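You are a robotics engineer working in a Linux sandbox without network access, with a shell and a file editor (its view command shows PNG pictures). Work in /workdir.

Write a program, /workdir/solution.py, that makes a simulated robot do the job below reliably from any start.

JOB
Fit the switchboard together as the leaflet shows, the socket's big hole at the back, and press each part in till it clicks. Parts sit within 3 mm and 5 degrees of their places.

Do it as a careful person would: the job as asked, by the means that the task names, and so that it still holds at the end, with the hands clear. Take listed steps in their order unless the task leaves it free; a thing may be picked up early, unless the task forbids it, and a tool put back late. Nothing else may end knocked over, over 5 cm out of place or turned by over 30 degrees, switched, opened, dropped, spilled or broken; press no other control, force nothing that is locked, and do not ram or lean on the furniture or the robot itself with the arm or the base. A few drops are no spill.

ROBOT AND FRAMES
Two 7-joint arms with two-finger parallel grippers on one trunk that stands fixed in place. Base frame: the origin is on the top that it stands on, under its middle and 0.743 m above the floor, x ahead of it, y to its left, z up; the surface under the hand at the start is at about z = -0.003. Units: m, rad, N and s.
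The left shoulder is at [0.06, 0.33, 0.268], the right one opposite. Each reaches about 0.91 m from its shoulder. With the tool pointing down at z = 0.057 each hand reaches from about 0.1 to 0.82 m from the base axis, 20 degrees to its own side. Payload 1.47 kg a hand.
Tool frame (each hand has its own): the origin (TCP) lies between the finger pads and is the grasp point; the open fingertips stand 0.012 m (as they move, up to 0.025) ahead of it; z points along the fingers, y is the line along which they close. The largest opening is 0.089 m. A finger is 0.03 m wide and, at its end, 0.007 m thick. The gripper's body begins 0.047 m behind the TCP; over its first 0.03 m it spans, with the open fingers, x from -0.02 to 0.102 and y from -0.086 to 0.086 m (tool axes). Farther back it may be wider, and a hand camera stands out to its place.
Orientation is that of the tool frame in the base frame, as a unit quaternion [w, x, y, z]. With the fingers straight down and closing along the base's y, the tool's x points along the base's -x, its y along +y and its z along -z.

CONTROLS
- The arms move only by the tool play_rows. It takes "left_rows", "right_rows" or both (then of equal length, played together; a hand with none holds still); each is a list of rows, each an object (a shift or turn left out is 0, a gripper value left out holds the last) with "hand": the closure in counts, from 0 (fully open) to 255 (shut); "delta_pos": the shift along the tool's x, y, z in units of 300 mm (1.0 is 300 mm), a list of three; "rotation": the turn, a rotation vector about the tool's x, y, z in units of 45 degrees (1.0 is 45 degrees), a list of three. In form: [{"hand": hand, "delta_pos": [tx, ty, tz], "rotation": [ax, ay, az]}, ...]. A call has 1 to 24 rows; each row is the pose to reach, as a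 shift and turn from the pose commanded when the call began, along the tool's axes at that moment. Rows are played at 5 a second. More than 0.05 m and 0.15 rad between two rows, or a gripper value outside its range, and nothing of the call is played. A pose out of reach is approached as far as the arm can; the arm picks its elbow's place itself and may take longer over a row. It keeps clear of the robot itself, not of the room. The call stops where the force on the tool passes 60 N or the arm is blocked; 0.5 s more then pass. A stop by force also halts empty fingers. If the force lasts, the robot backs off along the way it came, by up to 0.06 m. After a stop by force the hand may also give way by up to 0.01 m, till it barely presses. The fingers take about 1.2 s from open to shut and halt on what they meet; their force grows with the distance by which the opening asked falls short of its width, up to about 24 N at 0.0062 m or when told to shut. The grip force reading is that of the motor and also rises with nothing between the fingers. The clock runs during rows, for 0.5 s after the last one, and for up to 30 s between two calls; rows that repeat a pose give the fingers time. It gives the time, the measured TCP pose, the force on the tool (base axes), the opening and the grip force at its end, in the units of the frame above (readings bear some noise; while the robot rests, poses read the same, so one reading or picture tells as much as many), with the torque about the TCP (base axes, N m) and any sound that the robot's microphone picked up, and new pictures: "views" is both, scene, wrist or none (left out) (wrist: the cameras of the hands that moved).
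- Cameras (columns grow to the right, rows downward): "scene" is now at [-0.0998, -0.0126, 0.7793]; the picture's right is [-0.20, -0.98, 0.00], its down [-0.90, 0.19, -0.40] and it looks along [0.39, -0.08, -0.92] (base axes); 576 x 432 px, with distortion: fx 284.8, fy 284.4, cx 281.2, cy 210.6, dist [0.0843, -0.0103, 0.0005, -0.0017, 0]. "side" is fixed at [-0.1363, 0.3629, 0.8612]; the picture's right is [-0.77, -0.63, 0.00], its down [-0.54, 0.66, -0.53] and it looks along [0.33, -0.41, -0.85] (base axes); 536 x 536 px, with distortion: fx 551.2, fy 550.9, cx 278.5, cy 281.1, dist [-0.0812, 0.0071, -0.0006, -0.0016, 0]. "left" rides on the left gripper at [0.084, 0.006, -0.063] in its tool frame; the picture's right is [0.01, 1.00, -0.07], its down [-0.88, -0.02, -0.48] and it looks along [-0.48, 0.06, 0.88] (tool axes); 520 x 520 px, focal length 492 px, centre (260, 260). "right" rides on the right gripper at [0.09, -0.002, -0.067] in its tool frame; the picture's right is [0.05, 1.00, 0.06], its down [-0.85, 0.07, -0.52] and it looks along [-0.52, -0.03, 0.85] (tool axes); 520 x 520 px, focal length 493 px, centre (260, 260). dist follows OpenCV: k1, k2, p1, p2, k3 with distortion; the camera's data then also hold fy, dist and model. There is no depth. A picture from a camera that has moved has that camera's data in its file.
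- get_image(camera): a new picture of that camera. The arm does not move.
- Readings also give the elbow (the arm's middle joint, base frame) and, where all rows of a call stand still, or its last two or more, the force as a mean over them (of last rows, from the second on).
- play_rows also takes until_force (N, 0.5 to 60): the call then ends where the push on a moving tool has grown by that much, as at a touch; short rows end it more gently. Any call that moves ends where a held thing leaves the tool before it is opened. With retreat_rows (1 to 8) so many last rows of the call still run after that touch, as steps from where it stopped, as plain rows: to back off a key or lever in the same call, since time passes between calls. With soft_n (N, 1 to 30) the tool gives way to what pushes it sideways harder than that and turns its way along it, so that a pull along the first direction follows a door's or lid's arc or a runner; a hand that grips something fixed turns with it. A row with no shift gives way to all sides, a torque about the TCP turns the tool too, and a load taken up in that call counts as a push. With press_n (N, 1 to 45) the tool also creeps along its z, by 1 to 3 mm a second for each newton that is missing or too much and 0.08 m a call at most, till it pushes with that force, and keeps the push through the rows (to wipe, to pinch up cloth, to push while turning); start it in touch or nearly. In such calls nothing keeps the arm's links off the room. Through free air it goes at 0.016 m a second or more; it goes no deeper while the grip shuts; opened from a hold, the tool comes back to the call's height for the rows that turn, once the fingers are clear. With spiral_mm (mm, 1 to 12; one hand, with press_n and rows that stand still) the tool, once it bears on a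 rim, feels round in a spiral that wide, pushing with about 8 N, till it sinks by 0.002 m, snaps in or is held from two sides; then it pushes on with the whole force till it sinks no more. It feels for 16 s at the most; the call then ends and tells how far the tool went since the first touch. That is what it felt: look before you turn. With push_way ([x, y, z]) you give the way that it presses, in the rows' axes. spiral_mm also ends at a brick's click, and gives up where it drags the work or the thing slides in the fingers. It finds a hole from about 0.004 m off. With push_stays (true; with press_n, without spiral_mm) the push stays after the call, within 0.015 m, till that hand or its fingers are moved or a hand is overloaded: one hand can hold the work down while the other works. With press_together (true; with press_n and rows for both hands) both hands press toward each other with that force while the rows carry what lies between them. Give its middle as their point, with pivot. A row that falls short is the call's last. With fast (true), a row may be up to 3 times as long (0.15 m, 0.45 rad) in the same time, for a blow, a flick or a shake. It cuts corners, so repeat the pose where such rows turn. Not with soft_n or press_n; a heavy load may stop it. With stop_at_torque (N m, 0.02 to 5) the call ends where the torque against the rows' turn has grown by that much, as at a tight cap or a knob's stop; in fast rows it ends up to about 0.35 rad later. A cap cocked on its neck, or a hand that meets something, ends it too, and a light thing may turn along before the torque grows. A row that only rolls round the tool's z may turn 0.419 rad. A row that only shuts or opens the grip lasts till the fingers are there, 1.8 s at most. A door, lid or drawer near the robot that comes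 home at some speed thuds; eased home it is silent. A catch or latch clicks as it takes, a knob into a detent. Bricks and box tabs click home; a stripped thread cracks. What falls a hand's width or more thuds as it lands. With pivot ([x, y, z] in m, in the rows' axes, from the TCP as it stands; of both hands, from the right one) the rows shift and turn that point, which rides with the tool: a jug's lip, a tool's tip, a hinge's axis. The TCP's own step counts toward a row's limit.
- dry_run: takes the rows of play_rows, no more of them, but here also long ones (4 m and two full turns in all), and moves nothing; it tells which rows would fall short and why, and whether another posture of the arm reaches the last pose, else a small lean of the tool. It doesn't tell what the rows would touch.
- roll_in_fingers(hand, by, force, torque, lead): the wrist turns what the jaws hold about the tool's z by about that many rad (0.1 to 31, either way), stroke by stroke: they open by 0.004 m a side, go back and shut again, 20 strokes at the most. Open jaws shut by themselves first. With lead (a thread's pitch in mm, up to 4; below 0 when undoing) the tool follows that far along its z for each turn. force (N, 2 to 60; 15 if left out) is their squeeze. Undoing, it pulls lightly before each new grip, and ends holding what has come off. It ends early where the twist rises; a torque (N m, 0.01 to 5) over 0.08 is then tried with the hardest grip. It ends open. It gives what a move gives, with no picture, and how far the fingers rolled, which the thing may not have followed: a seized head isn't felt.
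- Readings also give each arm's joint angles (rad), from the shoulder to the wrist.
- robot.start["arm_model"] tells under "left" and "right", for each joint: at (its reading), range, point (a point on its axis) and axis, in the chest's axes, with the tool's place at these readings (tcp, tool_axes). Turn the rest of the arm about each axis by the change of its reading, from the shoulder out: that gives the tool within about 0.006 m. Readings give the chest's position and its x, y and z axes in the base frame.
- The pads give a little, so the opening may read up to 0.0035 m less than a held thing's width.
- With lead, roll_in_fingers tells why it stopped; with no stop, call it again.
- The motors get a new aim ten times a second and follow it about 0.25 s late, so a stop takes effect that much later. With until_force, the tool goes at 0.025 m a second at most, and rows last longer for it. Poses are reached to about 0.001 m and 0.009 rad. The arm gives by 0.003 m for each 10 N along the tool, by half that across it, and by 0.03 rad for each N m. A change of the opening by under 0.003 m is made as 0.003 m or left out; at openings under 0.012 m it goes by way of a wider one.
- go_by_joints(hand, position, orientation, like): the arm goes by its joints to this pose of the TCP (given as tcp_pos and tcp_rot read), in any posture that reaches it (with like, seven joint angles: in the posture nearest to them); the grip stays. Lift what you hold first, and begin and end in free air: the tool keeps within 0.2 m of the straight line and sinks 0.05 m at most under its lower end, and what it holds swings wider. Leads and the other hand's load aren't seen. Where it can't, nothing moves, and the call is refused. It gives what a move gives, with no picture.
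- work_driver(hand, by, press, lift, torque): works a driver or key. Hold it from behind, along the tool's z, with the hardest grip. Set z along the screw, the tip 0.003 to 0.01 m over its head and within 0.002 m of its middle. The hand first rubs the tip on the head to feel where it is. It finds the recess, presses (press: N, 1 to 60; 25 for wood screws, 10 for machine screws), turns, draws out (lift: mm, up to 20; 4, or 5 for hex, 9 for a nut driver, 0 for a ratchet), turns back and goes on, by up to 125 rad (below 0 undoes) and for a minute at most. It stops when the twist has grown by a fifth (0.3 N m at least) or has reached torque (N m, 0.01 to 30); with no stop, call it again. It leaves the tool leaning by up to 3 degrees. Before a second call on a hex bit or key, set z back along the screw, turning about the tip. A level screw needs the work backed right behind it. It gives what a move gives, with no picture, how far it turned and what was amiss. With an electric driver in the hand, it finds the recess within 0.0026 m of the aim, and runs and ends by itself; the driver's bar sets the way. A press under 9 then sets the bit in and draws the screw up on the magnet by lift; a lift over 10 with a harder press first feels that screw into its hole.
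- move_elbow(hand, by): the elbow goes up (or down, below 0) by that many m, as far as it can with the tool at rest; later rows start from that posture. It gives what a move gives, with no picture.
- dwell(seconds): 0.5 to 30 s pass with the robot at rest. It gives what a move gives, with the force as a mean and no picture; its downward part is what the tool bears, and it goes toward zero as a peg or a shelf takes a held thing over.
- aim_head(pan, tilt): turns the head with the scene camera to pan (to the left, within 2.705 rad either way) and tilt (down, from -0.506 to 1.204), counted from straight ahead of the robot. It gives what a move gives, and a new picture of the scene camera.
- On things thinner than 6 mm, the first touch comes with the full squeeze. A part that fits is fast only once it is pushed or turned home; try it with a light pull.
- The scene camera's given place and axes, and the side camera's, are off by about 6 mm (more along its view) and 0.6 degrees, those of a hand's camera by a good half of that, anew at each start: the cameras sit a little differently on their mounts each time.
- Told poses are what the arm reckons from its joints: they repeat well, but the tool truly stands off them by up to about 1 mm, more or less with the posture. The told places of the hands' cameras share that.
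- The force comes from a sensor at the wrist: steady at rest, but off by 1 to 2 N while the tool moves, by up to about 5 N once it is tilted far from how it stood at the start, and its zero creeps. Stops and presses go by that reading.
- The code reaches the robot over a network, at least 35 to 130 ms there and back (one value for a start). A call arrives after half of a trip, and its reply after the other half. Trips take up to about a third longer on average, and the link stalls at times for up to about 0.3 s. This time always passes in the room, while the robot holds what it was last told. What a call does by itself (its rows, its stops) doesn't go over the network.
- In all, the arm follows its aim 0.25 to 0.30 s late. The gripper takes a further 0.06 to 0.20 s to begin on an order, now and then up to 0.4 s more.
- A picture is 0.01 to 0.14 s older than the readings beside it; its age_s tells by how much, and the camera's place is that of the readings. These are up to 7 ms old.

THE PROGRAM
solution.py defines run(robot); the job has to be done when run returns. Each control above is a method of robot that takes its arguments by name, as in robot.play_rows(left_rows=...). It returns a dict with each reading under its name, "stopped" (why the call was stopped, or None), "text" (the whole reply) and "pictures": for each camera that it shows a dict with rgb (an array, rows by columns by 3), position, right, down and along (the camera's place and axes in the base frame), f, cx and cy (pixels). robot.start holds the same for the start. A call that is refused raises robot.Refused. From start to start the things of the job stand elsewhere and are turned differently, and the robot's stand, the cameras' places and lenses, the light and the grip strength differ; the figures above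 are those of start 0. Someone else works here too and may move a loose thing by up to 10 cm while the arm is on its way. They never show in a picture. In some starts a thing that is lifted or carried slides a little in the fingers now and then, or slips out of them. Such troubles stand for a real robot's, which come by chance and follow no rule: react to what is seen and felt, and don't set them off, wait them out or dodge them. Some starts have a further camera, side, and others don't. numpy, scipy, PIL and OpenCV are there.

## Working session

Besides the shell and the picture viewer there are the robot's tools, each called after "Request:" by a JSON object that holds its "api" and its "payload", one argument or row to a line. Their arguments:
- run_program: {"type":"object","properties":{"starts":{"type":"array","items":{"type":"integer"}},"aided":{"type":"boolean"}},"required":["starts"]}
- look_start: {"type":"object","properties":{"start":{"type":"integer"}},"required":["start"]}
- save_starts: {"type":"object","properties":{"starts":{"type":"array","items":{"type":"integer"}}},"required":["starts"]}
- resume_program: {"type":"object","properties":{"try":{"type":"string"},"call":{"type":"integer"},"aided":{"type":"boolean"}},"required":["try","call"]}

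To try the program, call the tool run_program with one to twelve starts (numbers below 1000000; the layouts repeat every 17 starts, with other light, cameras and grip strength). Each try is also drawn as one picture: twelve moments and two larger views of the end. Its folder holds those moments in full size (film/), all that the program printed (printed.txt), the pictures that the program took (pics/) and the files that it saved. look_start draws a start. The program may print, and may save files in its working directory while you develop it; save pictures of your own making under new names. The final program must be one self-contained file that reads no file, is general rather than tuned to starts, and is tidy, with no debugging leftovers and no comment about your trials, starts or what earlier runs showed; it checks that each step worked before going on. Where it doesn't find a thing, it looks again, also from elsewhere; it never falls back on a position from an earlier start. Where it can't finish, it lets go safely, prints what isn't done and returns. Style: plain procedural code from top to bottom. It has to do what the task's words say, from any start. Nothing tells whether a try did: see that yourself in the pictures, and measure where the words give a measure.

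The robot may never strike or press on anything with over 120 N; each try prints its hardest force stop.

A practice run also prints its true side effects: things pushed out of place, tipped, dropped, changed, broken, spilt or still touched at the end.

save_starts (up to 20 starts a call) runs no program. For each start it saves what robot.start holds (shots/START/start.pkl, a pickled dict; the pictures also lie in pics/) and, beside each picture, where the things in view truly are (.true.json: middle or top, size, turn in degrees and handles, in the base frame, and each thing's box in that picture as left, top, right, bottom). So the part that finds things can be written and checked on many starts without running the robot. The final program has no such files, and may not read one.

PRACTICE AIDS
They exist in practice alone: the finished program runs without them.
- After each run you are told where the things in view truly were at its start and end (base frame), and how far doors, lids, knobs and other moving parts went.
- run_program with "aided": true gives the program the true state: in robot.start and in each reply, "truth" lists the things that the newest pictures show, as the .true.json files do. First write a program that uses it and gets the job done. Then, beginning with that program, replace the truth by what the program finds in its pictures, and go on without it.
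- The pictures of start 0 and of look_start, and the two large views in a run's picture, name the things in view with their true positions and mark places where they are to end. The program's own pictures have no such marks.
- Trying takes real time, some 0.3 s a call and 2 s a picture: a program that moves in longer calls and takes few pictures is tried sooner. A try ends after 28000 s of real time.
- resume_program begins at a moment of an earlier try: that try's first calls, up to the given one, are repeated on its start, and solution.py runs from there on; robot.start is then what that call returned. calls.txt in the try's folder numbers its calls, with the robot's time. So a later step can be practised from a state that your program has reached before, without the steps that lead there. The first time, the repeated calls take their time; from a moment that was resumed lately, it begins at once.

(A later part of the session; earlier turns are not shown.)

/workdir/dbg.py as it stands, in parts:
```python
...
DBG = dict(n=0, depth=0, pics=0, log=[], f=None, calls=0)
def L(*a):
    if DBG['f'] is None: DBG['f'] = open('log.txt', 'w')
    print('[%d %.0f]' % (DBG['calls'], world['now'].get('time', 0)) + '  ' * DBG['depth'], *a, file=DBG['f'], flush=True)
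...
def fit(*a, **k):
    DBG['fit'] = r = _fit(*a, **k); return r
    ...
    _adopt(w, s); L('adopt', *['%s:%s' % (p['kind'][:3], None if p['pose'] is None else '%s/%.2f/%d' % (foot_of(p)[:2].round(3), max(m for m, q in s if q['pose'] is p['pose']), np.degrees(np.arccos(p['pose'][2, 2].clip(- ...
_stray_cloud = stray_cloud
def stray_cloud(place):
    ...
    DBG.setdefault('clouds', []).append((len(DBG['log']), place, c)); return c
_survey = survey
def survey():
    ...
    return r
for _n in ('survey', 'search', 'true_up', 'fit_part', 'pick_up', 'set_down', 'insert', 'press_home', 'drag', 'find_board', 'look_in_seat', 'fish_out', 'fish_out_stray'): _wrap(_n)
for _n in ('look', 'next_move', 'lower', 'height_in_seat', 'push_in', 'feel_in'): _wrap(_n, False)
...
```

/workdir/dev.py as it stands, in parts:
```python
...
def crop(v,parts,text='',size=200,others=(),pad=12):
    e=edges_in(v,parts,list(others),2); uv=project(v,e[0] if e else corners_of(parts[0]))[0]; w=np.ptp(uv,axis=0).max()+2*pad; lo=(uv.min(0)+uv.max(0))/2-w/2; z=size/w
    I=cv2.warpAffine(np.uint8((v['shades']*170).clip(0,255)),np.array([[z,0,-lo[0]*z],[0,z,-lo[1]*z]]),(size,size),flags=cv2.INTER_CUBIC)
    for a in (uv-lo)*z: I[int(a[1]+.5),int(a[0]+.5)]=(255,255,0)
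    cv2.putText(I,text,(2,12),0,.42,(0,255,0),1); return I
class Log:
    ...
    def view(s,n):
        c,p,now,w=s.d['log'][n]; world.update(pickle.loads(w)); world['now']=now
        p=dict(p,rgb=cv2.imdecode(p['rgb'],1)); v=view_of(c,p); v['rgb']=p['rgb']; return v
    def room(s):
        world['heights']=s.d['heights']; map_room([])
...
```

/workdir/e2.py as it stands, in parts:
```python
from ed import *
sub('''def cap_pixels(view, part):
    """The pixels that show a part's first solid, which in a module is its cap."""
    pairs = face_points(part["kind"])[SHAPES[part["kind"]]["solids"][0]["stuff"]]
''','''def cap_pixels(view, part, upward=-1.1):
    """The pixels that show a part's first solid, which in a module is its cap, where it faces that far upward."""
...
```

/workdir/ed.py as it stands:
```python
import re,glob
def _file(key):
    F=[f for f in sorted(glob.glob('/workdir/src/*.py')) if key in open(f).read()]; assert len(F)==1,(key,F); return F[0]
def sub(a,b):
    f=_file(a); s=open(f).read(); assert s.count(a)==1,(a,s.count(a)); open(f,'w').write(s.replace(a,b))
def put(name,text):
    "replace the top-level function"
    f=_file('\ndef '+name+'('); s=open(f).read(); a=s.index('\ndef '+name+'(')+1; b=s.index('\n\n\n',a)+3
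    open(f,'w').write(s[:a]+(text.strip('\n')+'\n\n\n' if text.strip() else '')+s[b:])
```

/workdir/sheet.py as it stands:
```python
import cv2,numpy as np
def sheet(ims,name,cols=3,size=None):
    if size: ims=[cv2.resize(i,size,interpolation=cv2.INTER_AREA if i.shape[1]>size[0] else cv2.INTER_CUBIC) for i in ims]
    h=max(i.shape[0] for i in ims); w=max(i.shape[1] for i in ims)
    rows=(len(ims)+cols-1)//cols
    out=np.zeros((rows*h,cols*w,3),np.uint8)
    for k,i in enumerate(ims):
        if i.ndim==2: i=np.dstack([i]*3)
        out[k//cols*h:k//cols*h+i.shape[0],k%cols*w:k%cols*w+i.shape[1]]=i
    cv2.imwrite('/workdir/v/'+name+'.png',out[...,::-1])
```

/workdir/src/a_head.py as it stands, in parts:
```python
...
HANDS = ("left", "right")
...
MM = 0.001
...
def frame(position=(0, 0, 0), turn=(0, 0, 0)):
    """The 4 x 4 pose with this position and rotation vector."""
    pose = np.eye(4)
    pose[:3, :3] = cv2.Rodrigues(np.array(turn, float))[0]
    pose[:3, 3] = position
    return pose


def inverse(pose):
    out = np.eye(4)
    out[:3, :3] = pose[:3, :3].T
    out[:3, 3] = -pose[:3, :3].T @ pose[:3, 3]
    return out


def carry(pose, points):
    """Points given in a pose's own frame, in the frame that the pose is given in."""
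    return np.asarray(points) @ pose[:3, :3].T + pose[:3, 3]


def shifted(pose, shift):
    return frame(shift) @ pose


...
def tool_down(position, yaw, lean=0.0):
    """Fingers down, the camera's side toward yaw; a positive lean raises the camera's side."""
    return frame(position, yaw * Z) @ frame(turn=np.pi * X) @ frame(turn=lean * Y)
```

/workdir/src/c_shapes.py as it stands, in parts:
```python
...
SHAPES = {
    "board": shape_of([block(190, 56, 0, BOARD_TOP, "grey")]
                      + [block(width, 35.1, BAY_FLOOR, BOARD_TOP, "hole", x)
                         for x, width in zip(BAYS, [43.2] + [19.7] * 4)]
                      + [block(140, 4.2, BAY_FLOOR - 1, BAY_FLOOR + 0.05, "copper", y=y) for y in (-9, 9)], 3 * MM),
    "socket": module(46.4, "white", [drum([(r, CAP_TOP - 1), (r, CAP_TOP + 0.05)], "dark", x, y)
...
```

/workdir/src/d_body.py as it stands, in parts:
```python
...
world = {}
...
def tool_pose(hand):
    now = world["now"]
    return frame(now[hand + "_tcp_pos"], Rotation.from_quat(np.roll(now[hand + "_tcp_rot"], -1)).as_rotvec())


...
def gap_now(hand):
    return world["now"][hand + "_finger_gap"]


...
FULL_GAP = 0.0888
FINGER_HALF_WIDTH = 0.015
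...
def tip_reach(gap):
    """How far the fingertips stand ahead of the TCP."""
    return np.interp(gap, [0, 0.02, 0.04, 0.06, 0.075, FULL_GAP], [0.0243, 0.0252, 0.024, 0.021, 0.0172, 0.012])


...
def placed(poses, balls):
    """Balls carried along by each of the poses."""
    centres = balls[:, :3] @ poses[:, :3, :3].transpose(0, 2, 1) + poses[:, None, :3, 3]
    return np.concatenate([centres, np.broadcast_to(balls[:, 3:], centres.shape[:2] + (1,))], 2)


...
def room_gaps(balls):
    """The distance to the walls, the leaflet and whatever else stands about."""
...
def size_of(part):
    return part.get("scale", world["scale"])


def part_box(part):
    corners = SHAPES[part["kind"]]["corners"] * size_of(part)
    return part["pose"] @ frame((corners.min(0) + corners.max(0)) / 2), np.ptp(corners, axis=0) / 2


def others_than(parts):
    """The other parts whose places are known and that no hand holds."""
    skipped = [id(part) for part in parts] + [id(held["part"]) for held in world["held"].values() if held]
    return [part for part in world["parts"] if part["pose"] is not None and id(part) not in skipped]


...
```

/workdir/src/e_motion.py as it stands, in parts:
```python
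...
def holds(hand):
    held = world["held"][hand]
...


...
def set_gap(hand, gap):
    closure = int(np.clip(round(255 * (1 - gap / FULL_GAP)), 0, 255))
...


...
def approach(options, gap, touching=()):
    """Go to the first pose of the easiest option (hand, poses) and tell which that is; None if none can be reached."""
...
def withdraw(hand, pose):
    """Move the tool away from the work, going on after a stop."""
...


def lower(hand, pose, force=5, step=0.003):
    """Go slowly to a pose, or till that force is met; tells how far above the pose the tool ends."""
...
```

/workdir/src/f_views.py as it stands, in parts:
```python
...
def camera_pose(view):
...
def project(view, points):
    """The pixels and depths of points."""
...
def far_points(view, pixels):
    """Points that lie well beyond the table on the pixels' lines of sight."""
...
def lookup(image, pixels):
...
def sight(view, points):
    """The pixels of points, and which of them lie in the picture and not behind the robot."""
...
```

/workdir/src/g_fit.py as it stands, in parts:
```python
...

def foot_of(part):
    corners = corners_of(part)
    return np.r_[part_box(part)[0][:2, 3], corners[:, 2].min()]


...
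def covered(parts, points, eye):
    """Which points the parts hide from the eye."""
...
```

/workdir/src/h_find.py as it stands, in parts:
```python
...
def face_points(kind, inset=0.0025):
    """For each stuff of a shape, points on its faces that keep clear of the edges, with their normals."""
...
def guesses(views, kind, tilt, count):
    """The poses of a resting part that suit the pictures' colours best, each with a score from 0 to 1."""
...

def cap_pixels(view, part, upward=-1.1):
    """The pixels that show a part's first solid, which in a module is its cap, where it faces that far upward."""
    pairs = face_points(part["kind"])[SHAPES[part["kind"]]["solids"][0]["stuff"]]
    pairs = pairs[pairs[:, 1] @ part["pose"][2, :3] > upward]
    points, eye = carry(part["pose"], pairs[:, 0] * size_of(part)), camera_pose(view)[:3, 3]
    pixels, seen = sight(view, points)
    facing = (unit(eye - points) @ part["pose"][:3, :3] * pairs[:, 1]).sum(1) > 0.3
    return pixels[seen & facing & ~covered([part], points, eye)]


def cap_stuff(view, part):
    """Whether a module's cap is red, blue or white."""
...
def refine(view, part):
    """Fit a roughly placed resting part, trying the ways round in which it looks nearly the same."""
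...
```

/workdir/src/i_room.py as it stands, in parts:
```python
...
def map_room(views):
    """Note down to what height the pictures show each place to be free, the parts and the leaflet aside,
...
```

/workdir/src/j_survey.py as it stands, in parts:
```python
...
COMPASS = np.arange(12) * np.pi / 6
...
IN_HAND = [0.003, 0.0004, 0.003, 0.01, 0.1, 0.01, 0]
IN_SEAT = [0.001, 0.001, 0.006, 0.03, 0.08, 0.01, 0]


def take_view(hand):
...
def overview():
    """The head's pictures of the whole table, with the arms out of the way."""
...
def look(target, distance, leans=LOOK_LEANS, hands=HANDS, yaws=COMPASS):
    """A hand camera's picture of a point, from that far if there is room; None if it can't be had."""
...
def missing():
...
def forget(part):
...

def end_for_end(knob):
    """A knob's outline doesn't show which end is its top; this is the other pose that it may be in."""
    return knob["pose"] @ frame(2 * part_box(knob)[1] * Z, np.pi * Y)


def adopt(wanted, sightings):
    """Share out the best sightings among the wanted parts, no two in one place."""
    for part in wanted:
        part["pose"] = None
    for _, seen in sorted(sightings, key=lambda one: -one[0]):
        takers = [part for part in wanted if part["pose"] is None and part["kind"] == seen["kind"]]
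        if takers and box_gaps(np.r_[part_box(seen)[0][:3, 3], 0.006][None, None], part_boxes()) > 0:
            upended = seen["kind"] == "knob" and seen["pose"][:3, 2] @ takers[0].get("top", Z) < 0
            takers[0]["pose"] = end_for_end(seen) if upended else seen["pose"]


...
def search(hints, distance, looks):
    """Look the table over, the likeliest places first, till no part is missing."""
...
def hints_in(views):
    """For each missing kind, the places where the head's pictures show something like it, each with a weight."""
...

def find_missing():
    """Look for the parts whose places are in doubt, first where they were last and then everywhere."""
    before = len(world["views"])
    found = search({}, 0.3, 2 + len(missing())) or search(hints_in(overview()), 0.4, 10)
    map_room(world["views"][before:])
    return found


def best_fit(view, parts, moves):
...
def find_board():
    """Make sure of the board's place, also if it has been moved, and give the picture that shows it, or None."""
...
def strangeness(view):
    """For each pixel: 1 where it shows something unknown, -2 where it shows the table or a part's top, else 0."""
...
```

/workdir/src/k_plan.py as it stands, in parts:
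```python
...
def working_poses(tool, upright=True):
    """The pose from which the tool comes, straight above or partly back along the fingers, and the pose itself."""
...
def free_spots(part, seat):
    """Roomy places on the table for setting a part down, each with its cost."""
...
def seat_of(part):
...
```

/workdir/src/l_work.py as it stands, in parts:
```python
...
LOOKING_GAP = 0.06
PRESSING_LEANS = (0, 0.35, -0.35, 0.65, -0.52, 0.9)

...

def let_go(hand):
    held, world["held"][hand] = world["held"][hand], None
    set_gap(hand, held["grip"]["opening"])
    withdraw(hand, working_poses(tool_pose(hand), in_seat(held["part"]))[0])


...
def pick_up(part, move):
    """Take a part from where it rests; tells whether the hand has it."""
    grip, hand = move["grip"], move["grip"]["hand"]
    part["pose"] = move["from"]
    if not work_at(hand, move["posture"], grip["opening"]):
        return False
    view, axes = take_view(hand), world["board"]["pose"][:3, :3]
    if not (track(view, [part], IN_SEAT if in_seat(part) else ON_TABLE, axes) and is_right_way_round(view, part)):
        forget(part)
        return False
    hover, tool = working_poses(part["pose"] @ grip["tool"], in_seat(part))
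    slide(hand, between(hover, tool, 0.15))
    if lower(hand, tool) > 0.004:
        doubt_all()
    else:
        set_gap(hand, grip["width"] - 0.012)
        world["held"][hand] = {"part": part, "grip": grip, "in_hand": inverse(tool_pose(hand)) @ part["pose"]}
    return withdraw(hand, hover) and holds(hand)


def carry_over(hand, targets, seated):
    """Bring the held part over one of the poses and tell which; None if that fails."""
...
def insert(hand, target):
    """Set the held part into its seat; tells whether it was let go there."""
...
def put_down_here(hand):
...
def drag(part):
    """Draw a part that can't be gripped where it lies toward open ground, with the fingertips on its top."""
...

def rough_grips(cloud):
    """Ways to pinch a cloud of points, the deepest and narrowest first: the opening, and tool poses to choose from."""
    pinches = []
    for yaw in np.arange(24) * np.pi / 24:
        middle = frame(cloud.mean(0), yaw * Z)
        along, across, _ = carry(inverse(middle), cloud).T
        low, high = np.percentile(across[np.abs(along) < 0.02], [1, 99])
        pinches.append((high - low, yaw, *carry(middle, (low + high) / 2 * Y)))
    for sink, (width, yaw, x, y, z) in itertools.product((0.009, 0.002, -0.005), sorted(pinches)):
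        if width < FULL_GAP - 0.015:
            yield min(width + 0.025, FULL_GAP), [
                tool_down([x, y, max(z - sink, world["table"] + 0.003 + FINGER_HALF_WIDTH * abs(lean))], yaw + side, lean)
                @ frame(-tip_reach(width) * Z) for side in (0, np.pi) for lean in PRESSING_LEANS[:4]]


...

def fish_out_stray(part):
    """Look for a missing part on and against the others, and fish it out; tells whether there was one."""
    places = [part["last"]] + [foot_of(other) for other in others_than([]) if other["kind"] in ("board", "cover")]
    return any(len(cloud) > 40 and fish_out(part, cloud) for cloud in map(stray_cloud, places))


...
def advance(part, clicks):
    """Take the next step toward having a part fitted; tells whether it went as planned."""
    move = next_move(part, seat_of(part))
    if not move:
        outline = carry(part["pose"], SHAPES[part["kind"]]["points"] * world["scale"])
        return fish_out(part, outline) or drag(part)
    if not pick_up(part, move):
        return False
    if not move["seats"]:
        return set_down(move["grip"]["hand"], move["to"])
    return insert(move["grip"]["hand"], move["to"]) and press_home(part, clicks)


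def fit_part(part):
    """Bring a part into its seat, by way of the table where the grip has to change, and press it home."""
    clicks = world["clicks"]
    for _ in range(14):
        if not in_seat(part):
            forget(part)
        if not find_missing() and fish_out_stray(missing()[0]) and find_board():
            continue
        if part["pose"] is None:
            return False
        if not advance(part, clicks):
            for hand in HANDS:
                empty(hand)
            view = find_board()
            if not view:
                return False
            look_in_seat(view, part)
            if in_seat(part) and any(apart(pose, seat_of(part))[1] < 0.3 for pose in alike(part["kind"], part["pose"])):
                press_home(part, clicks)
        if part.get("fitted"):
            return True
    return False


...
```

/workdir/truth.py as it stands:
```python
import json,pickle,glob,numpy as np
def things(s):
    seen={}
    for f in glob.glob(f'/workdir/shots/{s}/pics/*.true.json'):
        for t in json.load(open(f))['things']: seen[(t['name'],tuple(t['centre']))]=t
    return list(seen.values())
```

Request:
{"api": "run_program", "payload": {
  "starts": [11,12,14]
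}}

```text
start 11: the program ran to its end; ended at 238 s after 121 calls; force stops 0; side effects: none; picture: runs/020_start11/film.png
truly, at the start (base frame, m): switchboard back middle [0.233, -0.19, 0.014], turned -75.0 degrees; socket module middle [0.216, -0.361, 0.013], turned 124.0 degrees; switch module middle [0.376, 0.202, 0.009], turned -158.0 degrees; switch module middle [0.351, -0.181, 0.009], turned -12.0 degrees; pilot light module middle [0.227, 0.016, 0.009], turned 142.0 degrees; dimmer module middle [0.442, 0.176, 0.009], turned 61.0 degrees; cover plate middle [0.377, -0.004, 0.002], turned 88.0 degrees; dimmer knob middle [0.275, -0.325, 0.005], turned 134.0 degrees; switchboard leaflet middle [0.549, -0.196, 0.133], turned -101.0 degrees; green ledger middle [0.435, 0.421, 0.021], turned -41.0 degrees
truly, at the end (base frame, m): switchboard back middle [0.233, -0.19, 0.014], turned -75.0 degrees; socket module middle [0.216, -0.361, 0.013], turned 124.0 degrees; switch module middle [0.226, -0.141, 0.026], turned -174.0 degrees; switch module middle [0.351, -0.181, 0.009], turned -12.0 degrees; pilot light module middle [0.227, 0.016, 0.009], turned 142.0 degrees; dimmer module middle [0.442, 0.176, 0.009], turned 61.0 degrees; cover plate middle [0.377, -0.004, 0.002], turned 88.0 degrees; dimmer knob middle [0.275, -0.325, 0.005], turned 134.0 degrees; switchboard leaflet middle [0.549, -0.196, 0.133], turned -101.0 degrees; green ledger middle [0.435, 0.421, 0.021], turned -41.0 degrees

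start 12: the program ran to its end; ended at 794 s after 423 calls; force stops 0; side effects: none; picture: runs/020_start12/film.png
truly, at the start (base frame, m): switchboard back middle [0.191, -0.018, 0.011], turned -95.0 degrees; socket module middle [0.328, -0.213, 0.01], turned 144.0 degrees; switch module middle [0.22, 0.145, 0.006], turned 55.0 degrees; switch module middle [0.194, -0.176, 0.006], turned 118.0 degrees; pilot light module middle [0.323, 0.154, 0.006], turned 6.0 degrees; dimmer module middle [0.083, 0.188, 0.007], turned 127.0 degrees; cover plate middle [0.334, -0.009, 0.0], turned 82.0 degrees; dimmer knob middle [0.131, 0.056, 0.003], turned -90.0 degrees; switchboard leaflet middle [0.512, -0.034, 0.123], turned -96.0 degrees; green ledger middle [0.413, 0.465, 0.066], turned -112.0 degrees; black ledger middle [0.283, -0.458, 0.018], turned -53.0 degrees
truly, at the end (base frame, m): switchboard back middle [0.193, -0.01, 0.011], turned -94.0 degrees; socket module middle [0.302, 0.209, 0.01], turned -121.0 degrees; switch module middle [0.249, 0.112, 0.014], turned -179.0 degrees; switch module middle [0.194, -0.176, 0.006], turned 118.0 degrees; pilot light module middle [0.344, -0.013, 0.011], turned -49.0 degrees; dimmer module middle [0.083, 0.188, 0.007], turned 127.0 degrees; cover plate middle [0.342, -0.008, 0.0], turned 81.0 degrees; dimmer knob middle [0.325, -0.041, 0.003], turned -7.0 degrees; switchboard leaflet middle [0.512, -0.034, 0.123], turned -96.0 degrees; black ledger middle [0.283, -0.458, 0.018], turned -53.0 degrees

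start 14: the program ran to its end; ended at 480 s after 247 calls; force stops 0; side effects: none; picture: runs/020_start14/film.png
truly, at the start (base frame, m): switchboard back middle [0.162, -0.071, 0.012], turned -79.0 degrees; socket module middle [0.273, -0.283, 0.011], turned -115.0 degrees; switch module middle [0.308, -0.1, 0.007], turned 140.0 degrees; switch module middle [0.281, -0.166, 0.007], turned -78.0 degrees; pilot light module middle [0.187, 0.086, 0.007], turned -9.0 degrees; dimmer module middle [0.237, 0.286, 0.008], turned 134.0 degrees; cover plate middle [0.326, 0.04, 0.001], turned -90.0 degrees; dimmer knob middle [0.174, -0.202, 0.004], turned -95.0 degrees; switchboard leaflet middle [0.508, 0.023, 0.137], turned -90.0 degrees; black ledger middle [0.379, -0.473, 0.075], turned 70.0 degrees
truly, at the end (base frame, m): switchboard back middle [0.162, -0.071, 0.012], turned -79.0 degrees; socket module middle [0.231, 0.08, 0.011], turned -82.0 degrees; switch module middle [0.308, -0.1, 0.007], turned 140.0 degrees; switch module middle [0.344, -0.15, 0.007], turned -81.0 degrees; pilot light module middle [0.215, -0.06, 0.007], turned -44.0 degrees; dimmer module middle [0.237, 0.286, 0.008], turned 134.0 degrees; cover plate middle [0.326, 0.04, 0.001], turned -90.0 degrees; dimmer knob middle [0.328, -0.008, 0.004], turned -98.0 degrees; switchboard leaflet middle [0.508, 0.023, 0.137], turned -90.0 degrees
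```

```bash
cd /workdir && export OMP_NUM_THREADS=1 && cat > st.sh <<'E'
for d in runs/$1_start*; do echo == $d; grep "TOSS\|FOUND\|NOSTRAY\|GAVEUP\|stray_cloud\|fish_out ->\|Error" $d/log.txt | sed 's/  */ /g; s/^\[\([0-9]*\) [0-9]*\]/\1/' | tr '\n' ';' | cut -c1-1500; echo; done
E
chmod +x st.sh; ./st.sh 020; cat > t26.py <<'E'
from dev import *
ims=[]
for a in sys.argv[1:]:
    run,k=a.split(':'); l=Log(run); n,place,c=l.d['clouds'][int(k)]
    for i in range(n-5,n):
        v=l.view(i); l.room(); S=strangeness(v); I=(v['shades']*170).clip(0,255)
        pl=c.mean(0) if len(c)>40 else place*[1,1,0]+[0,0,.02]
        uv=project(v,pl)[0]; J=I.copy(); J[S>0]=J[S>0]*.5+[127,0,127]; J[S<0]=J[S<0]*.7+[0,70,0]
        A=np.array([[1.,0,110-uv[0]],[0,1,100-uv[1]]])
        ims.append(np.vstack([cv2.warpAffine(np.uint8(x),A,(220,200)) for x in (I,J)]))
sheet(ims,'a',5)
E
```

```text
== runs/020_start11
58 TOSS switch on board;85 stray_cloud [ 0.236 -0.178 0.049] 0;106 stray_cloud [ 0.233 -0.189 -0.003] 0;121 stray_cloud [ 0.378 -0.004 -0.002] 3029 [ 0.4914 -0.0382 0.0394] [0.048 0.156 0.078];121 fish_out -> False;121 NOSTRAY;

== runs/020_start12
62 TOSS switch on board;89 stray_cloud [0.211 0.03 0.051] 11 [0.1993 0.0311 0.0618] [0.012 0.018 0.018];104 stray_cloud [ 0.191 -0.018 -0.004] 50 [0.1827 0.0442 0.0421] [0.024 0.042 0.033];113 fish_out -> True;138 stray_cloud [ 0.25 0.12 -0.036] 121 [ 0.2228 -0.0023 0.0057] [0.006 0.06 0.021];138 fish_out -> False;153 stray_cloud [ 0.19 -0.018 -0.004] 44 [0.1868 0.0397 0.0427] [0.018 0.033 0.027];162 fish_out -> True;169 FOUND switch 2;183 TOSS pilot light on cover;195 FOUND pilot light 0;212 TOSS socket on board;243 stray_cloud [0.199 0.029 0.05 ] 643 [0.2014 0.0399 0.0499] [0.057 0.048 0.06 ];252 fish_out -> True;259 FOUND socket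 1;272 TOSS knob on cover;299 stray_cloud [ 0.319 -0.051 0.027] 6903 [ 0.4346 -0.0491 0.0567] [0.057 0.288 0.075];299 fish_out -> False;314 stray_cloud [ 0.193 -0.01 -0.004] 217 [ 0.3299 -0.0478 0.0099] [0.015 0.015 0.033];324 fish_out -> True;349 stray_cloud [ 0.27 -0.16 -0.016] 877 [ 0.4106 -0.1737 0.0314] [0.015 0.141 0.048];349 fish_out -> False;364 stray_cloud [ 0.193 -0.01 -0.004] 224 [ 0.328 -0.0472 0.0099] [0.018 0.015 0.033];373 fish_out -> True;398 stray_cloud [ 0.27 -0.159 -0.03 ] 738 [ 0.4101 -0.1759 0.03 ] [0.015 0.129 0.06 ];398 fish_out -> False;413 stray_cloud [ 0.193 -0.01 -0.004] 241 [ 0.3267 -0.0472 0.0108] [0.024 0.015 0.039];423 fish_out -> True;423 GAVEUP;

== runs/020_start14
81 TOSS pilot light on cover;93 FOUND pilot light 0;105 TOSS socket on board;129 stray_cloud [ 0.143 -0.055 0.042] 1584 [ 0.0391 -0.0717 0.0152] [0.048 0.051 0.048];137 fish_out -> True;162 stray_cloud [0.234 0.073 0.046] 1894 [0.2312 0.068 0.0154] [0.042 0.048 0.051];171 fish_out -> True;178 FOUND socket 2;190 TOSS knob on cover;217 stray_cloud [0.328 0.002 0.029] 10179 [0.4265 0.0048 0.0542] [0.063 0.288 0.084];217 fish_out -> False;232 stray_cloud [ 0.162 -0.07 -0.002] 2 [ 0.1947 -0.0733 0.0047] [0. 0. 0.003];247 stray_cloud [ 0.326 0.04 -0.003] 8534 [0.4259 0.0454 0.0529] [0.042 0.288 0.081];247 fish_out -> False;247 NOSTRAY;
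```

```bash
cd /workdir && export OMP_NUM_THREADS=1 && python t26.py 020_start11:0 020_start12:1
```

```text
(no output)
```

View /workdir/v/a.png

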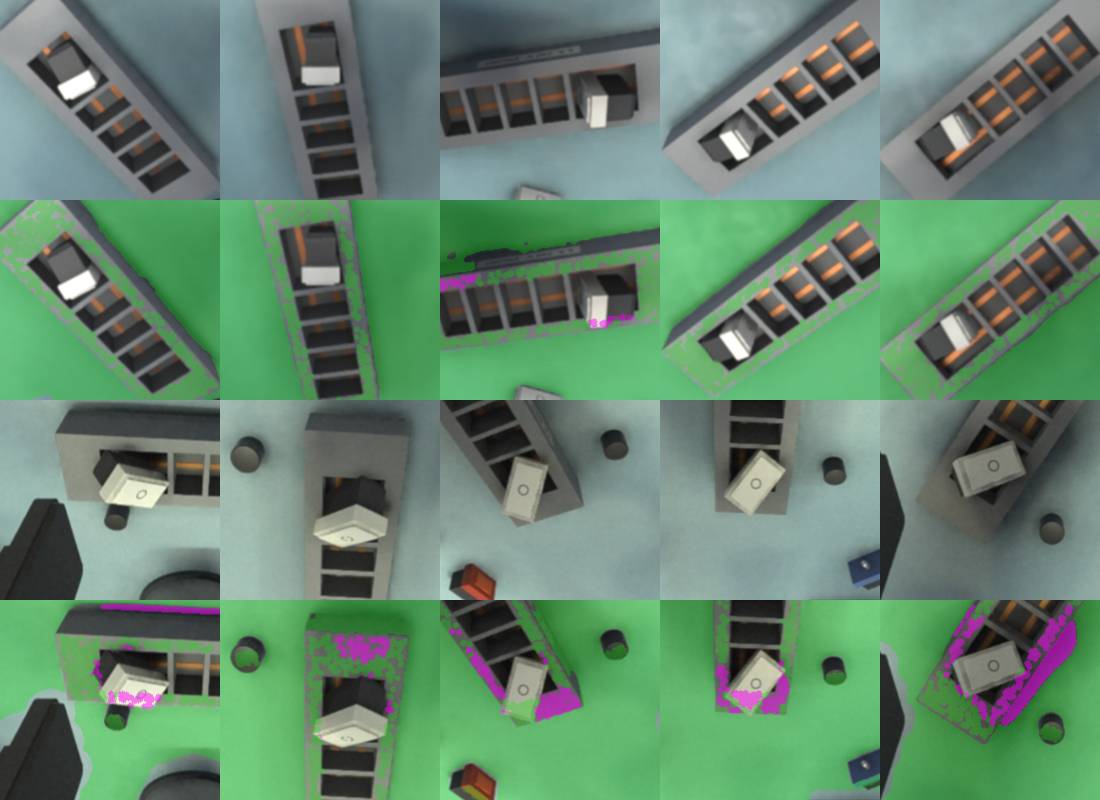

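```bash
cd /workdir && export OMP_NUM_THREADS=1 && cat > e3.py <<'E'
from ed import *
put('strangeness','''
def odd_edges(view):
    """The pixels that show an edge which no known thing accounts for."""
    parts, eye = others_than([]), camera_pose(view)[:3, 3]
    image = cv2.Canny((np.sqrt(view["shades"]) * 170).clip(0, 255).astype(np.uint8), 20, 40, L2gradient=True)
    points = np.vstack([outline_of(part) for part in parts])
    pixels, seen = sight(view, points)
    for pixel in pixels[seen & ~covered(parts, points, eye)]:
        cv2.circle(image, pixel.round().astype(int).tolist(), 4, 0, -1)
    odd = (image > 0) & ndimage.binary_erosion(view["robot"] > 8, iterations=5)
    rays = far_points(view, np.argwhere(odd)[:, ::-1]) - eye
    reaches = (world["table"] - eye[2]) / np.minimum(rays[:, 2:], -0.1) * np.linspace(0.5, 1, 20)
    odd[odd] = room_gaps(np.insert(eye + reaches[..., None] * rays[:, None], 3, 0.005, axis=2)) > 0
    return odd
''')
put('stray_cloud','''
def fit_stray(views, kind, place):
    """The best fit of a part that lies anyhow near a place, begun where the pictures agree on odd edges."""
    random, others, corners = world["random"], others_than([]), SHAPES[kind]["corners"] * world["scale"]
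    spots = random.uniform([-0.15, -0.15, 0.005], [0.15, 0.15, 0.07], (100000, 3)) + [*place[:2], world["table"]]
    promise = np.ones(len(spots))
    for view in views:
        promise *= 0.003 + lookup(ndimage.gaussian_filter(odd_edges(view) * 1.0, 16), project(view, spots)[0])
    spots, doubt = spots[np.argsort(-promise)[:60]], [0.004, 0.004, 0.004, 0.2, 0.2, 0.2, 0]
    found = []
    for k in range(400):
        pose = frame(random.choice(spots), Rotation.random(random_state=random).as_rotvec()) @ frame(-np.ptp(corners[:, 2]) / 2 * Z)
        found.append(fit(views[::2], [{"kind": kind, "pose": pose}], doubt, others, tries=1))
    for count in (60, 20, 8):
        found = [fit(views, parts, doubt, others, tries=2) for parts, _ in sorted(found, key=lambda one: -one[1])[:count]]
    return spots, found
''')
sub('''def foot_of(part):''','''def outline_of(part):
    return carry(part["pose"], SHAPES[part["kind"]]["points"] * size_of(part))


def foot_of(part):''')
sub('''def cap_pixels(view, part, upward=-1.1):
    """The pixels that show a part's first solid, which in a module is its cap, where it faces that far upward."""
    pairs = face_points(part["kind"])[SHAPES[part["kind"]]["solids"][0]["stuff"]]
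    pairs = pairs[pairs[:, 1] @ part["pose"][2, :3] > upward]
''','''def cap_pixels(view, part):
    """The pixels that show a part's first solid, which in a module is its cap."""
    pairs = face_points(part["kind"])[SHAPES[part["kind"]]["solids"][0]["stuff"]]
''')
E
python e3.py; cat > t27.py <<'E'
from dev import *
ims=[]
for a in sys.argv[2:]:
    run,k=a.split(':'); l=Log(run); n,place,c=l.d['clouds'][int(k)]
    V=[l.view(i) for i in range(n-5,n)]; l.room(); kind=missing()[0]['kind']; t=time.time()
    spots,found=fit_stray(V,kind,place); found.sort(key=lambda f:-f[1]); p=found[0][0]
    print(a,kind,'%.0fs'%(time.time()-t),spots.mean(0),spots.std(0),part_box(p[0])[0][:3,3],np.round([f[1] for f in found],2))
    for v in V[:3]:
        I=(v['shades']*170).clip(0,255); I[odd_edges(v)]=[255,0,255]; uv=project(v,spots[0])[0]
        ims.append(cv2.warpAffine(np.uint8(I),np.array([[1.,0,90-int(uv[0])],[0,1,90-int(uv[1])]]),(180,180)))
    ims+=[crop(v,p,size=180,others=others_than([])) for v in V[:3]]
sheet(ims,sys.argv[1],6)
E
python t27.py a 020_start11:0 020_start12:0 020_start12:4 > o0.txt 2>&1 & python t27.py b 020_start12:5 020_start14:0 020_start14:1; wait; cat o0.txt; python -c "
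import cv2,numpy as np
cv2.imwrite('v/a.png',np.vstack([cv2.imread('v/a.png'),cv2.imread('v/b.png')]))"
```

```text
020_start12:5 knob 33s [ 0.3321 -0.0485  0.0093] [0.0034 0.0044 0.0054] [ 0.331  -0.0478  0.0033] [0.79 0.79 0.79 0.79 0.79 0.79 0.79 0.79]
020_start14:0 socket 74s [ 0.0523 -0.0758  0.0091] [0.0046 0.0041 0.0041] [ 0.0371 -0.0675  0.0112] [0.92 0.92 0.92 0.92 0.92 0.92 0.83 0.71]
020_start14:1 socket 87s [0.232  0.0645 0.0054] [0.0078 0.0073 0.0026] [0.2311 0.0682 0.0115] [0.89 0.89 0.89 0.89 0.89 0.89 0.89 0.89]
020_start11:0 switch 69s [ 0.2229 -0.1466  0.0206] [0.0027 0.004  0.0099] [ 0.2252 -0.174  -0.0115] [0.86 0.83 0.83 0.83 0.83 0.76 0.72 0.56]
020_start12:0 switch 78s [0.1984 0.0341 0.0466] [0.0035 0.0037 0.0057] [0.1946 0.0316 0.0339] [0.87 0.87 0.87 0.87 0.87 0.87 0.87 0.87]
020_start12:4 socket 80s [0.2102 0.0524 0.0363] [0.0048 0.0042 0.0064] [0.1973 0.0331 0.0413] [0.92 0.92 0.48 0.42 0.4  0.39 0.38 0.37]
```

View /workdir/v/a.png

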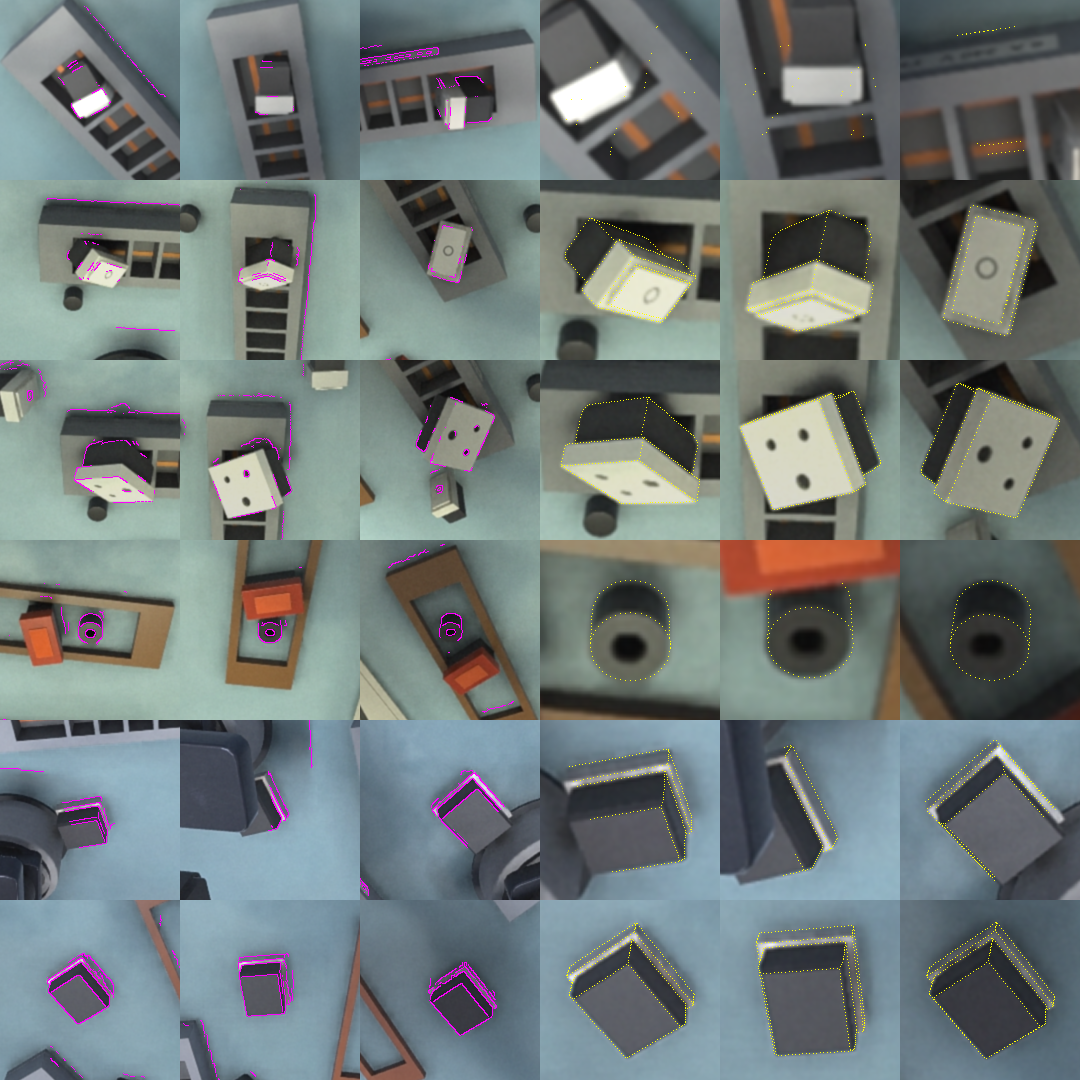

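```bash
cd /workdir && export OMP_NUM_THREADS=1 && cat > e4.py <<'E'
from ed import *
put('fit_stray','''
def scattered(count, shift, turn):
    """Poses strewn about the identity."""
    poses, random = np.tile(np.eye(4), (count, 1, 1)), world["random"]
    poses[:, :3, :3] = Rotation.from_rotvec(random.normal(0, turn, (count, 3))).as_matrix()
    poses[:, :3, 3] = random.normal(0, shift, (count, 3))
    return poses


def askew_guesses(views, kind, place):
    """Poses near a place, with any tilt, in which a part's edges pass close to the pictures' odd edges."""
    random, shape = world["random"], SHAPES[kind]
    middle, half = part_box({"kind": kind, "pose": np.eye(4)})
    some = random.choice(np.flatnonzero(~shape["faint"]), 100)
    points = np.insert(carry(inverse(middle), shape["points"][some] * world["scale"]), 3, 0, axis=1)
    misses = [ndimage.distance_transform_edt(~odd_edges(view)) for view in views]

    def merit(poses, width):
        total = 0
        for view, miss in zip(views, misses):
            eye = np.einsum("nij,ni->nj", poses[:, :3, :3], camera_pose(view)[:3, 3] - poses[:, :3, 3])
            facing = np.maximum(eye @ shape["first"][some].T, eye @ shape["second"][some].T) > 0
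            off = lookup(miss, project(view, placed(poses, points)[..., :3])[0])
            total += (facing / (1 + (off / width) ** 2)).sum(1) / facing.sum(1)
        return total

    poses = scattered(20000, [0.07, 0.07, 0.015], 2)
    poses[:, :3, 3] += [place[0], place[1], world["table"] + 0.025]
    for width, count in ((16, 3000), (9, 1500), (5, 600), (3, 200), (2, 60)):
        merits = merit(poses, width)
        best = np.argsort(-merits)[:count]
        poses, merits = poses[best], merits[best]
        for _ in range(30):
            trials = poses @ scattered(count, 0.4 * MM * width, 0.4 * MM * width / np.sqrt(half @ half - half ** 2))
            tried = merit(trials, width)
            poses[tried > merits], merits = trials[tried > merits], np.maximum(tried, merits)
    return poses


def find_askew(part, place):
    """Look from all round for a part that may lean on something near a place; tells whether it is there."""
    looks = [look(place, 0.3, (0, -0.25, 0.2), HANDS, yaws) for yaws in np.split(COMPASS, 4)] + [look(place, 0.3)]
    return adopt_askew(list(filter(None, looks)), part, place)


def adopt_askew(views, part, place):
    others, best = others_than([]), 0.68
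    for pose in askew_guesses(views, part["kind"], place) if views else []:
        (seen,), match = fit(views, [dict(part, pose=pose)], ASKEW, others, pose[:3, :3], 1)
        outline = outline_of(seen)
        buried = covered(others, outline, outline + MM * Z) | (outline[:, 2] < world["table"] - 0.003)
        if match > best and buried.mean() < 0.15:
            part["pose"], best = seen["pose"], match
    world["best"] = best
    return part["pose"] is not None
''')
sub('''IN_SEAT = [0.001, 0.001, 0.006, 0.03, 0.08, 0.01, 0]
''','''IN_SEAT = [0.001, 0.001, 0.006, 0.03, 0.08, 0.01, 0]
ASKEW = [0.003, 0.003, 0.003, 0.1, 0.1, 0.1, 0]
''')
E
python e4.py; cat > t27.py <<'E'
from dev import *
ims=[]
for a in sys.argv[2:]:
    run,k=a.split(':'); l=Log(run); n,place,c=l.d['clouds'][int(k)]
    V=[l.view(i) for i in range(n-5,n)]; l.room(); p=missing()[0]; out=[]
    for rep in range(2):
        p['pose']=None; t=time.time(); ok=adopt_askew(V,p,place); out.append('%.0fs %.2f %s'%(time.time()-t,world['best'],part_box(p)[0][:3,3].round(3) if ok else None))
    print(a,p['kind'],*out,flush=True)
    if ok: ims+=[crop(v,[p],size=150,others=others_than([p])) for v in V[:2]]
if ims: sheet(ims,sys.argv[1],8)
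E
python t27.py a 020_start11:0 020_start11:2 020_start12:0 020_start12:1 020_start12:2 020_start12:4 > o0.txt 2>&1 & python t27.py b 020_start12:5 020_start12:7 020_start14:0 020_start14:1 020_start14:2 020_start14:3; wait; cat o0.txt
```

```text
020_start12:5 knob 9s 0.80 [ 0.331 -0.048  0.003] 10s 0.79 [ 0.331 -0.048  0.003]
020_start12:7 knob 10s 0.84 [ 0.329 -0.047  0.003] 9s 0.83 [ 0.329 -0.047  0.003]
020_start14:0 socket 15s 0.68 None 15s 0.68 None
020_start14:1 socket 15s 0.89 [0.231 0.068 0.011] 15s 0.68 None
020_start14:2 knob 9s 0.94 [ 0.328 -0.007  0.004] 9s 0.94 [ 0.328 -0.007  0.004]
020_start14:3 knob 8s 0.68 None 8s 0.68 None
020_start11:0 switch 15s 0.68 None 14s 0.68 None
020_start11:2 switch 14s 0.68 None 14s 0.68 None
020_start12:0 switch 16s 0.68 None 14s 0.68 None
020_start12:1 switch 14s 0.83 [0.194 0.032 0.034] 15s 0.83 [0.195 0.032 0.034]
020_start12:2 switch 14s 0.68 None 13s 0.68 None
020_start12:4 socket 13s 0.68 None 13s 0.92 [0.197 0.033 0.041]
```

```bash
cd /workdir && export OMP_NUM_THREADS=1 && cat > e5.py <<'E'
from ed import *
sub('(3, 200), (2, 60)):','(3, 200), (2, 40)):')
put('adopt_askew','''
def adopt_askew(views, part, place):
    others, middle = others_than([]), part_box(dict(part, pose=np.eye(4)))[0]

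    def fit_at(centre):
        (seen,), match = fit(views, [dict(part, pose=centre @ inverse(middle))], ASKEW, others, centre[:3, :3], 1)
        outline = outline_of(seen)
        buried = covered(others, outline, outline + MM * Z) | (outline[:, 2] < world["table"] - 0.003)
        return match - buried.mean(), seen["pose"] @ middle

    found = [fit_at(centre) for centre in askew_guesses(views, part["kind"], place)]
    hist = []
    for _ in range(3):
        found.sort(key=lambda one: -one[0]); hist.append(round(found[0][0], 2))
        turned = [found[0][1] @ frame(turn=turn) for turn in Rotation.create_group("O").as_rotvec()]
        found += map(fit_at, turned + [centre for _, centre in found[:10]])
    match, centre = max(found, key=lambda one: one[0])
    part["pose"] = centre @ inverse(middle) if match > 0.68 else None
    world["best"] = match; print(*hist, end=' | ')
    return match > 0.68
''')
sub('''ASKEW = [0.003, 0.003, 0.003, 0.1, 0.1, 0.1, 0]''','''ASKEW = [0.003, 0.003, 0.003, 0.13, 0.13, 0.13, 0]''')
E
python e5.py; python t27.py a 020_start11:0 020_start11:2 020_start12:0 020_start12:1 020_start12:3 020_start12:4 > o0.txt 2>&1 & python t27.py b 020_start12:5 020_start12:2 020_start14:0 020_start14:1 020_start14:2 020_start14:3; wait; cat o0.txt
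```

```text
0.79 0.79 0.79 | 0.79 0.79 0.79 | 020_start12:5 knob 14s 0.79 [ 0.331 -0.048  0.003] 13s 0.79 [ 0.331 -0.048  0.003]
0.75 0.75 0.75 | 0.75 0.75 0.75 | 020_start12:2 switch 25s 0.75 [0.19  0.032 0.023] 24s 0.75 [0.19  0.032 0.023]
0.34 0.63 0.64 | 0.35 0.82 0.92 | 020_start14:0 socket 24s 0.64 None 26s 0.92 [ 0.037 -0.067  0.011]
0.89 0.89 0.89 | 0.89 0.89 0.89 | 020_start14:1 socket 31s 0.89 [0.231 0.068 0.011] 32s 0.89 [0.231 0.068 0.011]
0.94 0.94 0.94 | 0.94 0.94 0.94 | 020_start14:2 knob 16s 0.94 [ 0.328 -0.007  0.004] 16s 0.94 [ 0.328 -0.007  0.004]
0.55 0.79 0.96 | 0.4 0.5 0.5 | 020_start14:3 knob 15s 0.96 [ 0.328 -0.007  0.004] 15s 0.50 None
0.69 0.76 0.76 | 0.76 0.76 0.76 | 020_start11:0 switch 24s 0.76 [ 0.226 -0.141  0.026] 25s 0.76 [ 0.226 -0.141  0.026]
0.27 0.27 0.28 | 0.15 0.21 0.21 | 020_start11:2 switch 25s 0.28 None 26s 0.22 None
0.88 0.88 0.88 | 0.87 0.87 0.87 | 020_start12:0 switch 26s 0.88 [0.195 0.032 0.034] 28s 0.87 [0.195 0.032 0.034]
0.89 0.89 0.89 | 0.89 0.89 0.89 | 020_start12:1 switch 28s 0.89 [0.194 0.032 0.034] 29s 0.89 [0.194 0.032 0.034]
0.58 0.69 0.8 | 0.55 0.56 0.59 | 020_start12:3 switch 30s 0.80 [0.19  0.031 0.024] 29s 0.59 None
0.25 0.34 0.36 | 0.92 0.92 0.92 | 020_start12:4 socket 29s 0.38 None 33s 0.92 [0.197 0.033 0.041]
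```

```bash
cd /workdir && export OMP_NUM_THREADS=1 && cat > e6.py <<'E'
from ed import *
put('adopt_askew','')
put('find_askew','''
def fit_askew(views, kind, place):
    """The match and the pose of the best fit of a part that may lie anyhow near a place."""
    others, middle = others_than([]), part_box({"kind": kind, "pose": np.eye(4)})[0]
    quarter_turns = [frame(turn=turn) for turn in Rotation.create_group("O").as_rotvec()]

    def fit_at(centre):
        (seen,), match = fit(views, [{"kind": kind, "pose": centre @ inverse(middle)}], ASKEW, others, centre[:3, :3], 1)
        outline = outline_of(seen)
        buried = covered(others, outline, outline + MM * Z) | (outline[:, 2] < world["table"] - 0.003)
        return match - buried.mean(), seen["pose"] @ middle

    found, hints = [], []
    for _ in range(5):
        found = sorted(found + [fit_at(centre) for centre in hints + askew_guesses(views, kind, place)],
                       key=lambda one: -one[0])[:10]
        hints = [centre for _, centre in found] + [found[0][1] @ turn for turn in quarter_turns]
        if found[0][0] > 0.85:
            break
    return found[0][0], found[0][1] @ inverse(middle)


def find_askew(part):
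    """Look from all round for a part that may have come to rest on or against something; tells whether it is found."""
    for place in [part["last"]] + [foot_of(other) for other in others_than([]) if other["kind"] in ("board", "cover")]:
        looks = [look(place, 0.3, (0, -0.25, 0.2), HANDS, yaws) for yaws in np.split(COMPASS, 4)] + [look(place, 0.3)]
        views = list(filter(None, looks))
        match, pose = fit_askew(views, part["kind"], place) if views else (0, None)
        if match > 0.68:
            note_pose(part, pose)
            return True
    return False
''')
put('end_for_end','''
def note_pose(part, pose):
    """Note where a part is seen. A knob's outline doesn't show which end is its top, so that is taken to be as before."""
    part["pose"] = pose
    if part["kind"] == "knob" and pose[:3, 2] @ part.get("top", Z) < 0:
        part["pose"] = pose @ frame(2 * part_box(part)[1] * Z, np.pi * Y)
''')
sub('''            upended = seen["kind"] == "knob" and seen["pose"][:3, 2] @ takers[0].get("top", Z) < 0
            takers[0]["pose"] = end_for_end(seen) if upended else seen["pose"]
''','''            note_pose(takers[0], seen["pose"])
''')
put('find_missing','''
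def find_missing():
    """Look for the parts whose places are in doubt, first where they were last and then everywhere."""
    before = len(world["views"])
    if not (search({}, 0.3, 2 + len(missing())) or all([find_askew(part) for part in missing()])):
        search(hints_in(overview()), 0.4, 10)
    map_room(world["views"][before:])
''')
put('fish_out_stray','')
sub('''        if not find_missing() and fish_out_stray(missing()[0]) and find_board():
            continue
''','''        find_missing()
''')
sub('''        outline = carry(part["pose"], SHAPES[part["kind"]]["points"] * world["scale"])
        return fish_out(part, outline) or drag(part)''','''        return fish_out(part) or drag(part)''')
put('rough_grips','''
def rough_grips(part):
    """Ways to pinch a part however it lies, the deepest and narrowest first: an opening, and tool poses to choose from."""
    pinches, outline = [], outline_of(part)
    for yaw in np.arange(36) * np.pi / 36:
        middle = frame(outline.mean(0), yaw * Z)
        along, across, _ = carry(inverse(middle), outline).T
        low, high = np.percentile(across[np.abs(along) < 0.02], [0, 100])
        pinches.append((high - low, yaw, *carry(middle, (low + high) / 2 * Y)))
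    for sink, (width, yaw, x, y, z) in itertools.product((0.009, 0.002, -0.005), sorted(pinches)):
        if width < FULL_GAP - 0.02:
            tips = [tool_down([x, y, max(z - sink, world["table"] + 0.003 + FINGER_HALF_WIDTH * abs(lean))], yaw + side, lean)
                    for side in (0, np.pi) for lean in WORKING_LEANS[:4]]
            yield width + 0.016, [pose @ frame(-tip_reach(width) * Z) for pose in tips]
''')
put('fish_out','''
def fish_out(part):
    """Grab a part anyhow and put it down on open ground; tells whether there was a way to try that."""
    raised = foot_of(part)[2] > world["table"] + 0.005
    tries = ((approach([(hand, working_poses(tool, raised)) for hand in HANDS for tool in tools], gap, [part]), gap)
             for gap, tools in rough_grips(part))
    chosen, gap = next((one for one in tries if one[0]), (None, None))
    if not chosen:
        return False
    hand, (hover, tool) = chosen
    lower(hand, tool)
    set_gap(hand, 0)
    take_hold(hand, part, {"width": max(gap_now(hand), 0.012), "opening": gap})
    withdraw(hand, hover)
    for spot, _ in free_spots(part, seat_of(part)):
        targets = [frame([*spot, world["table"]], yaw * Z) @ shifted(part["pose"], -foot_of(part)) for yaw in COMPASS]
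        if not holds(hand) or carry_over(hand, targets, False) is not None:
            break
    put_down_here(hand)
    forget(part)
    return True
''')
sub('''        world["held"][hand] = {"part": part, "grip": grip, "in_hand": inverse(tool_pose(hand)) @ part["pose"]}
''','''        take_hold(hand, part, grip)
''')
sub('''def let_go(hand):''','''def take_hold(hand, part, grip):
    world["held"][hand] = {"part": part, "grip": grip, "in_hand": inverse(tool_pose(hand)) @ part["pose"]}


def let_go(hand):''')
f='/workdir/src/l_work.py'; s=open(f).read(); open(f,'w').write(s.replace('PRESSING_LEANS','WORKING_LEANS'))
s=open('/workdir/dbg.py').read()
a=s.index('_stray_cloud = '); b=s.index('_survey = survey')
s=s[:a]+'''_fit_askew = fit_askew
def fit_askew(views, kind, place):
    m, pose = _fit_askew(views, kind, place); L('stray_cloud', len(views), '%.2f' % m, pose[:3, 3].round(3), 'tilt %d' % np.degrees(np.arccos(pose[2, 2].clip(-1, 1))))
    DBG.setdefault('clouds', []).append((len(DBG['log']), place, pose)); return m, pose
'''+s[b:]
open('/workdir/dbg.py','w').write(s.replace("'fish_out_stray'","'find_askew'"))
E
python e6.py; cat > t28.py <<'E'
from dev import *
l=Log('020_start14'); n=l.d['clouds'][1][0]
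for i in range(n-7,n):
    v=l.view(i); out=[]
    for score,pose in guesses([v],'socket',np.pi*X,4)[:2]:
        part,m=refine(v,dict(kind='socket',pose=pose,scale=world['scale'])); out.append('%.2f m%.2f %s %s'%(score,m,foot_of(part)[:2].round(3),cap_stuff(v,part)))
    print(i,out)
E
python t28.py
```

```text
30 ['0.81 m0.57 [0.228 0.067] white', '0.68 m0.48 [ 0.153 -0.072] white']
31 ['0.80 m0.86 [0.231 0.068] white', '0.71 m0.35 [ 0.204 -0.057] white']
32 ['0.85 m0.90 [0.231 0.068] white', '0.70 m0.27 [ 0.134 -0.031] white']
33 ['0.92 m0.89 [0.231 0.068] white', '0.72 m0.60 [ 0.344 -0.147] white']
34 ['0.89 m0.89 [0.231 0.069] white', '0.74 m0.53 [ 0.429 -0.009] white']
35 ['0.89 m0.91 [0.231 0.068] white', '0.67 m0.25 [0.146 0.002] white']
36 ['0.76 m0.92 [0.231 0.068] white', '0.71 m0.59 [ 0.164 -0.099] white']
```

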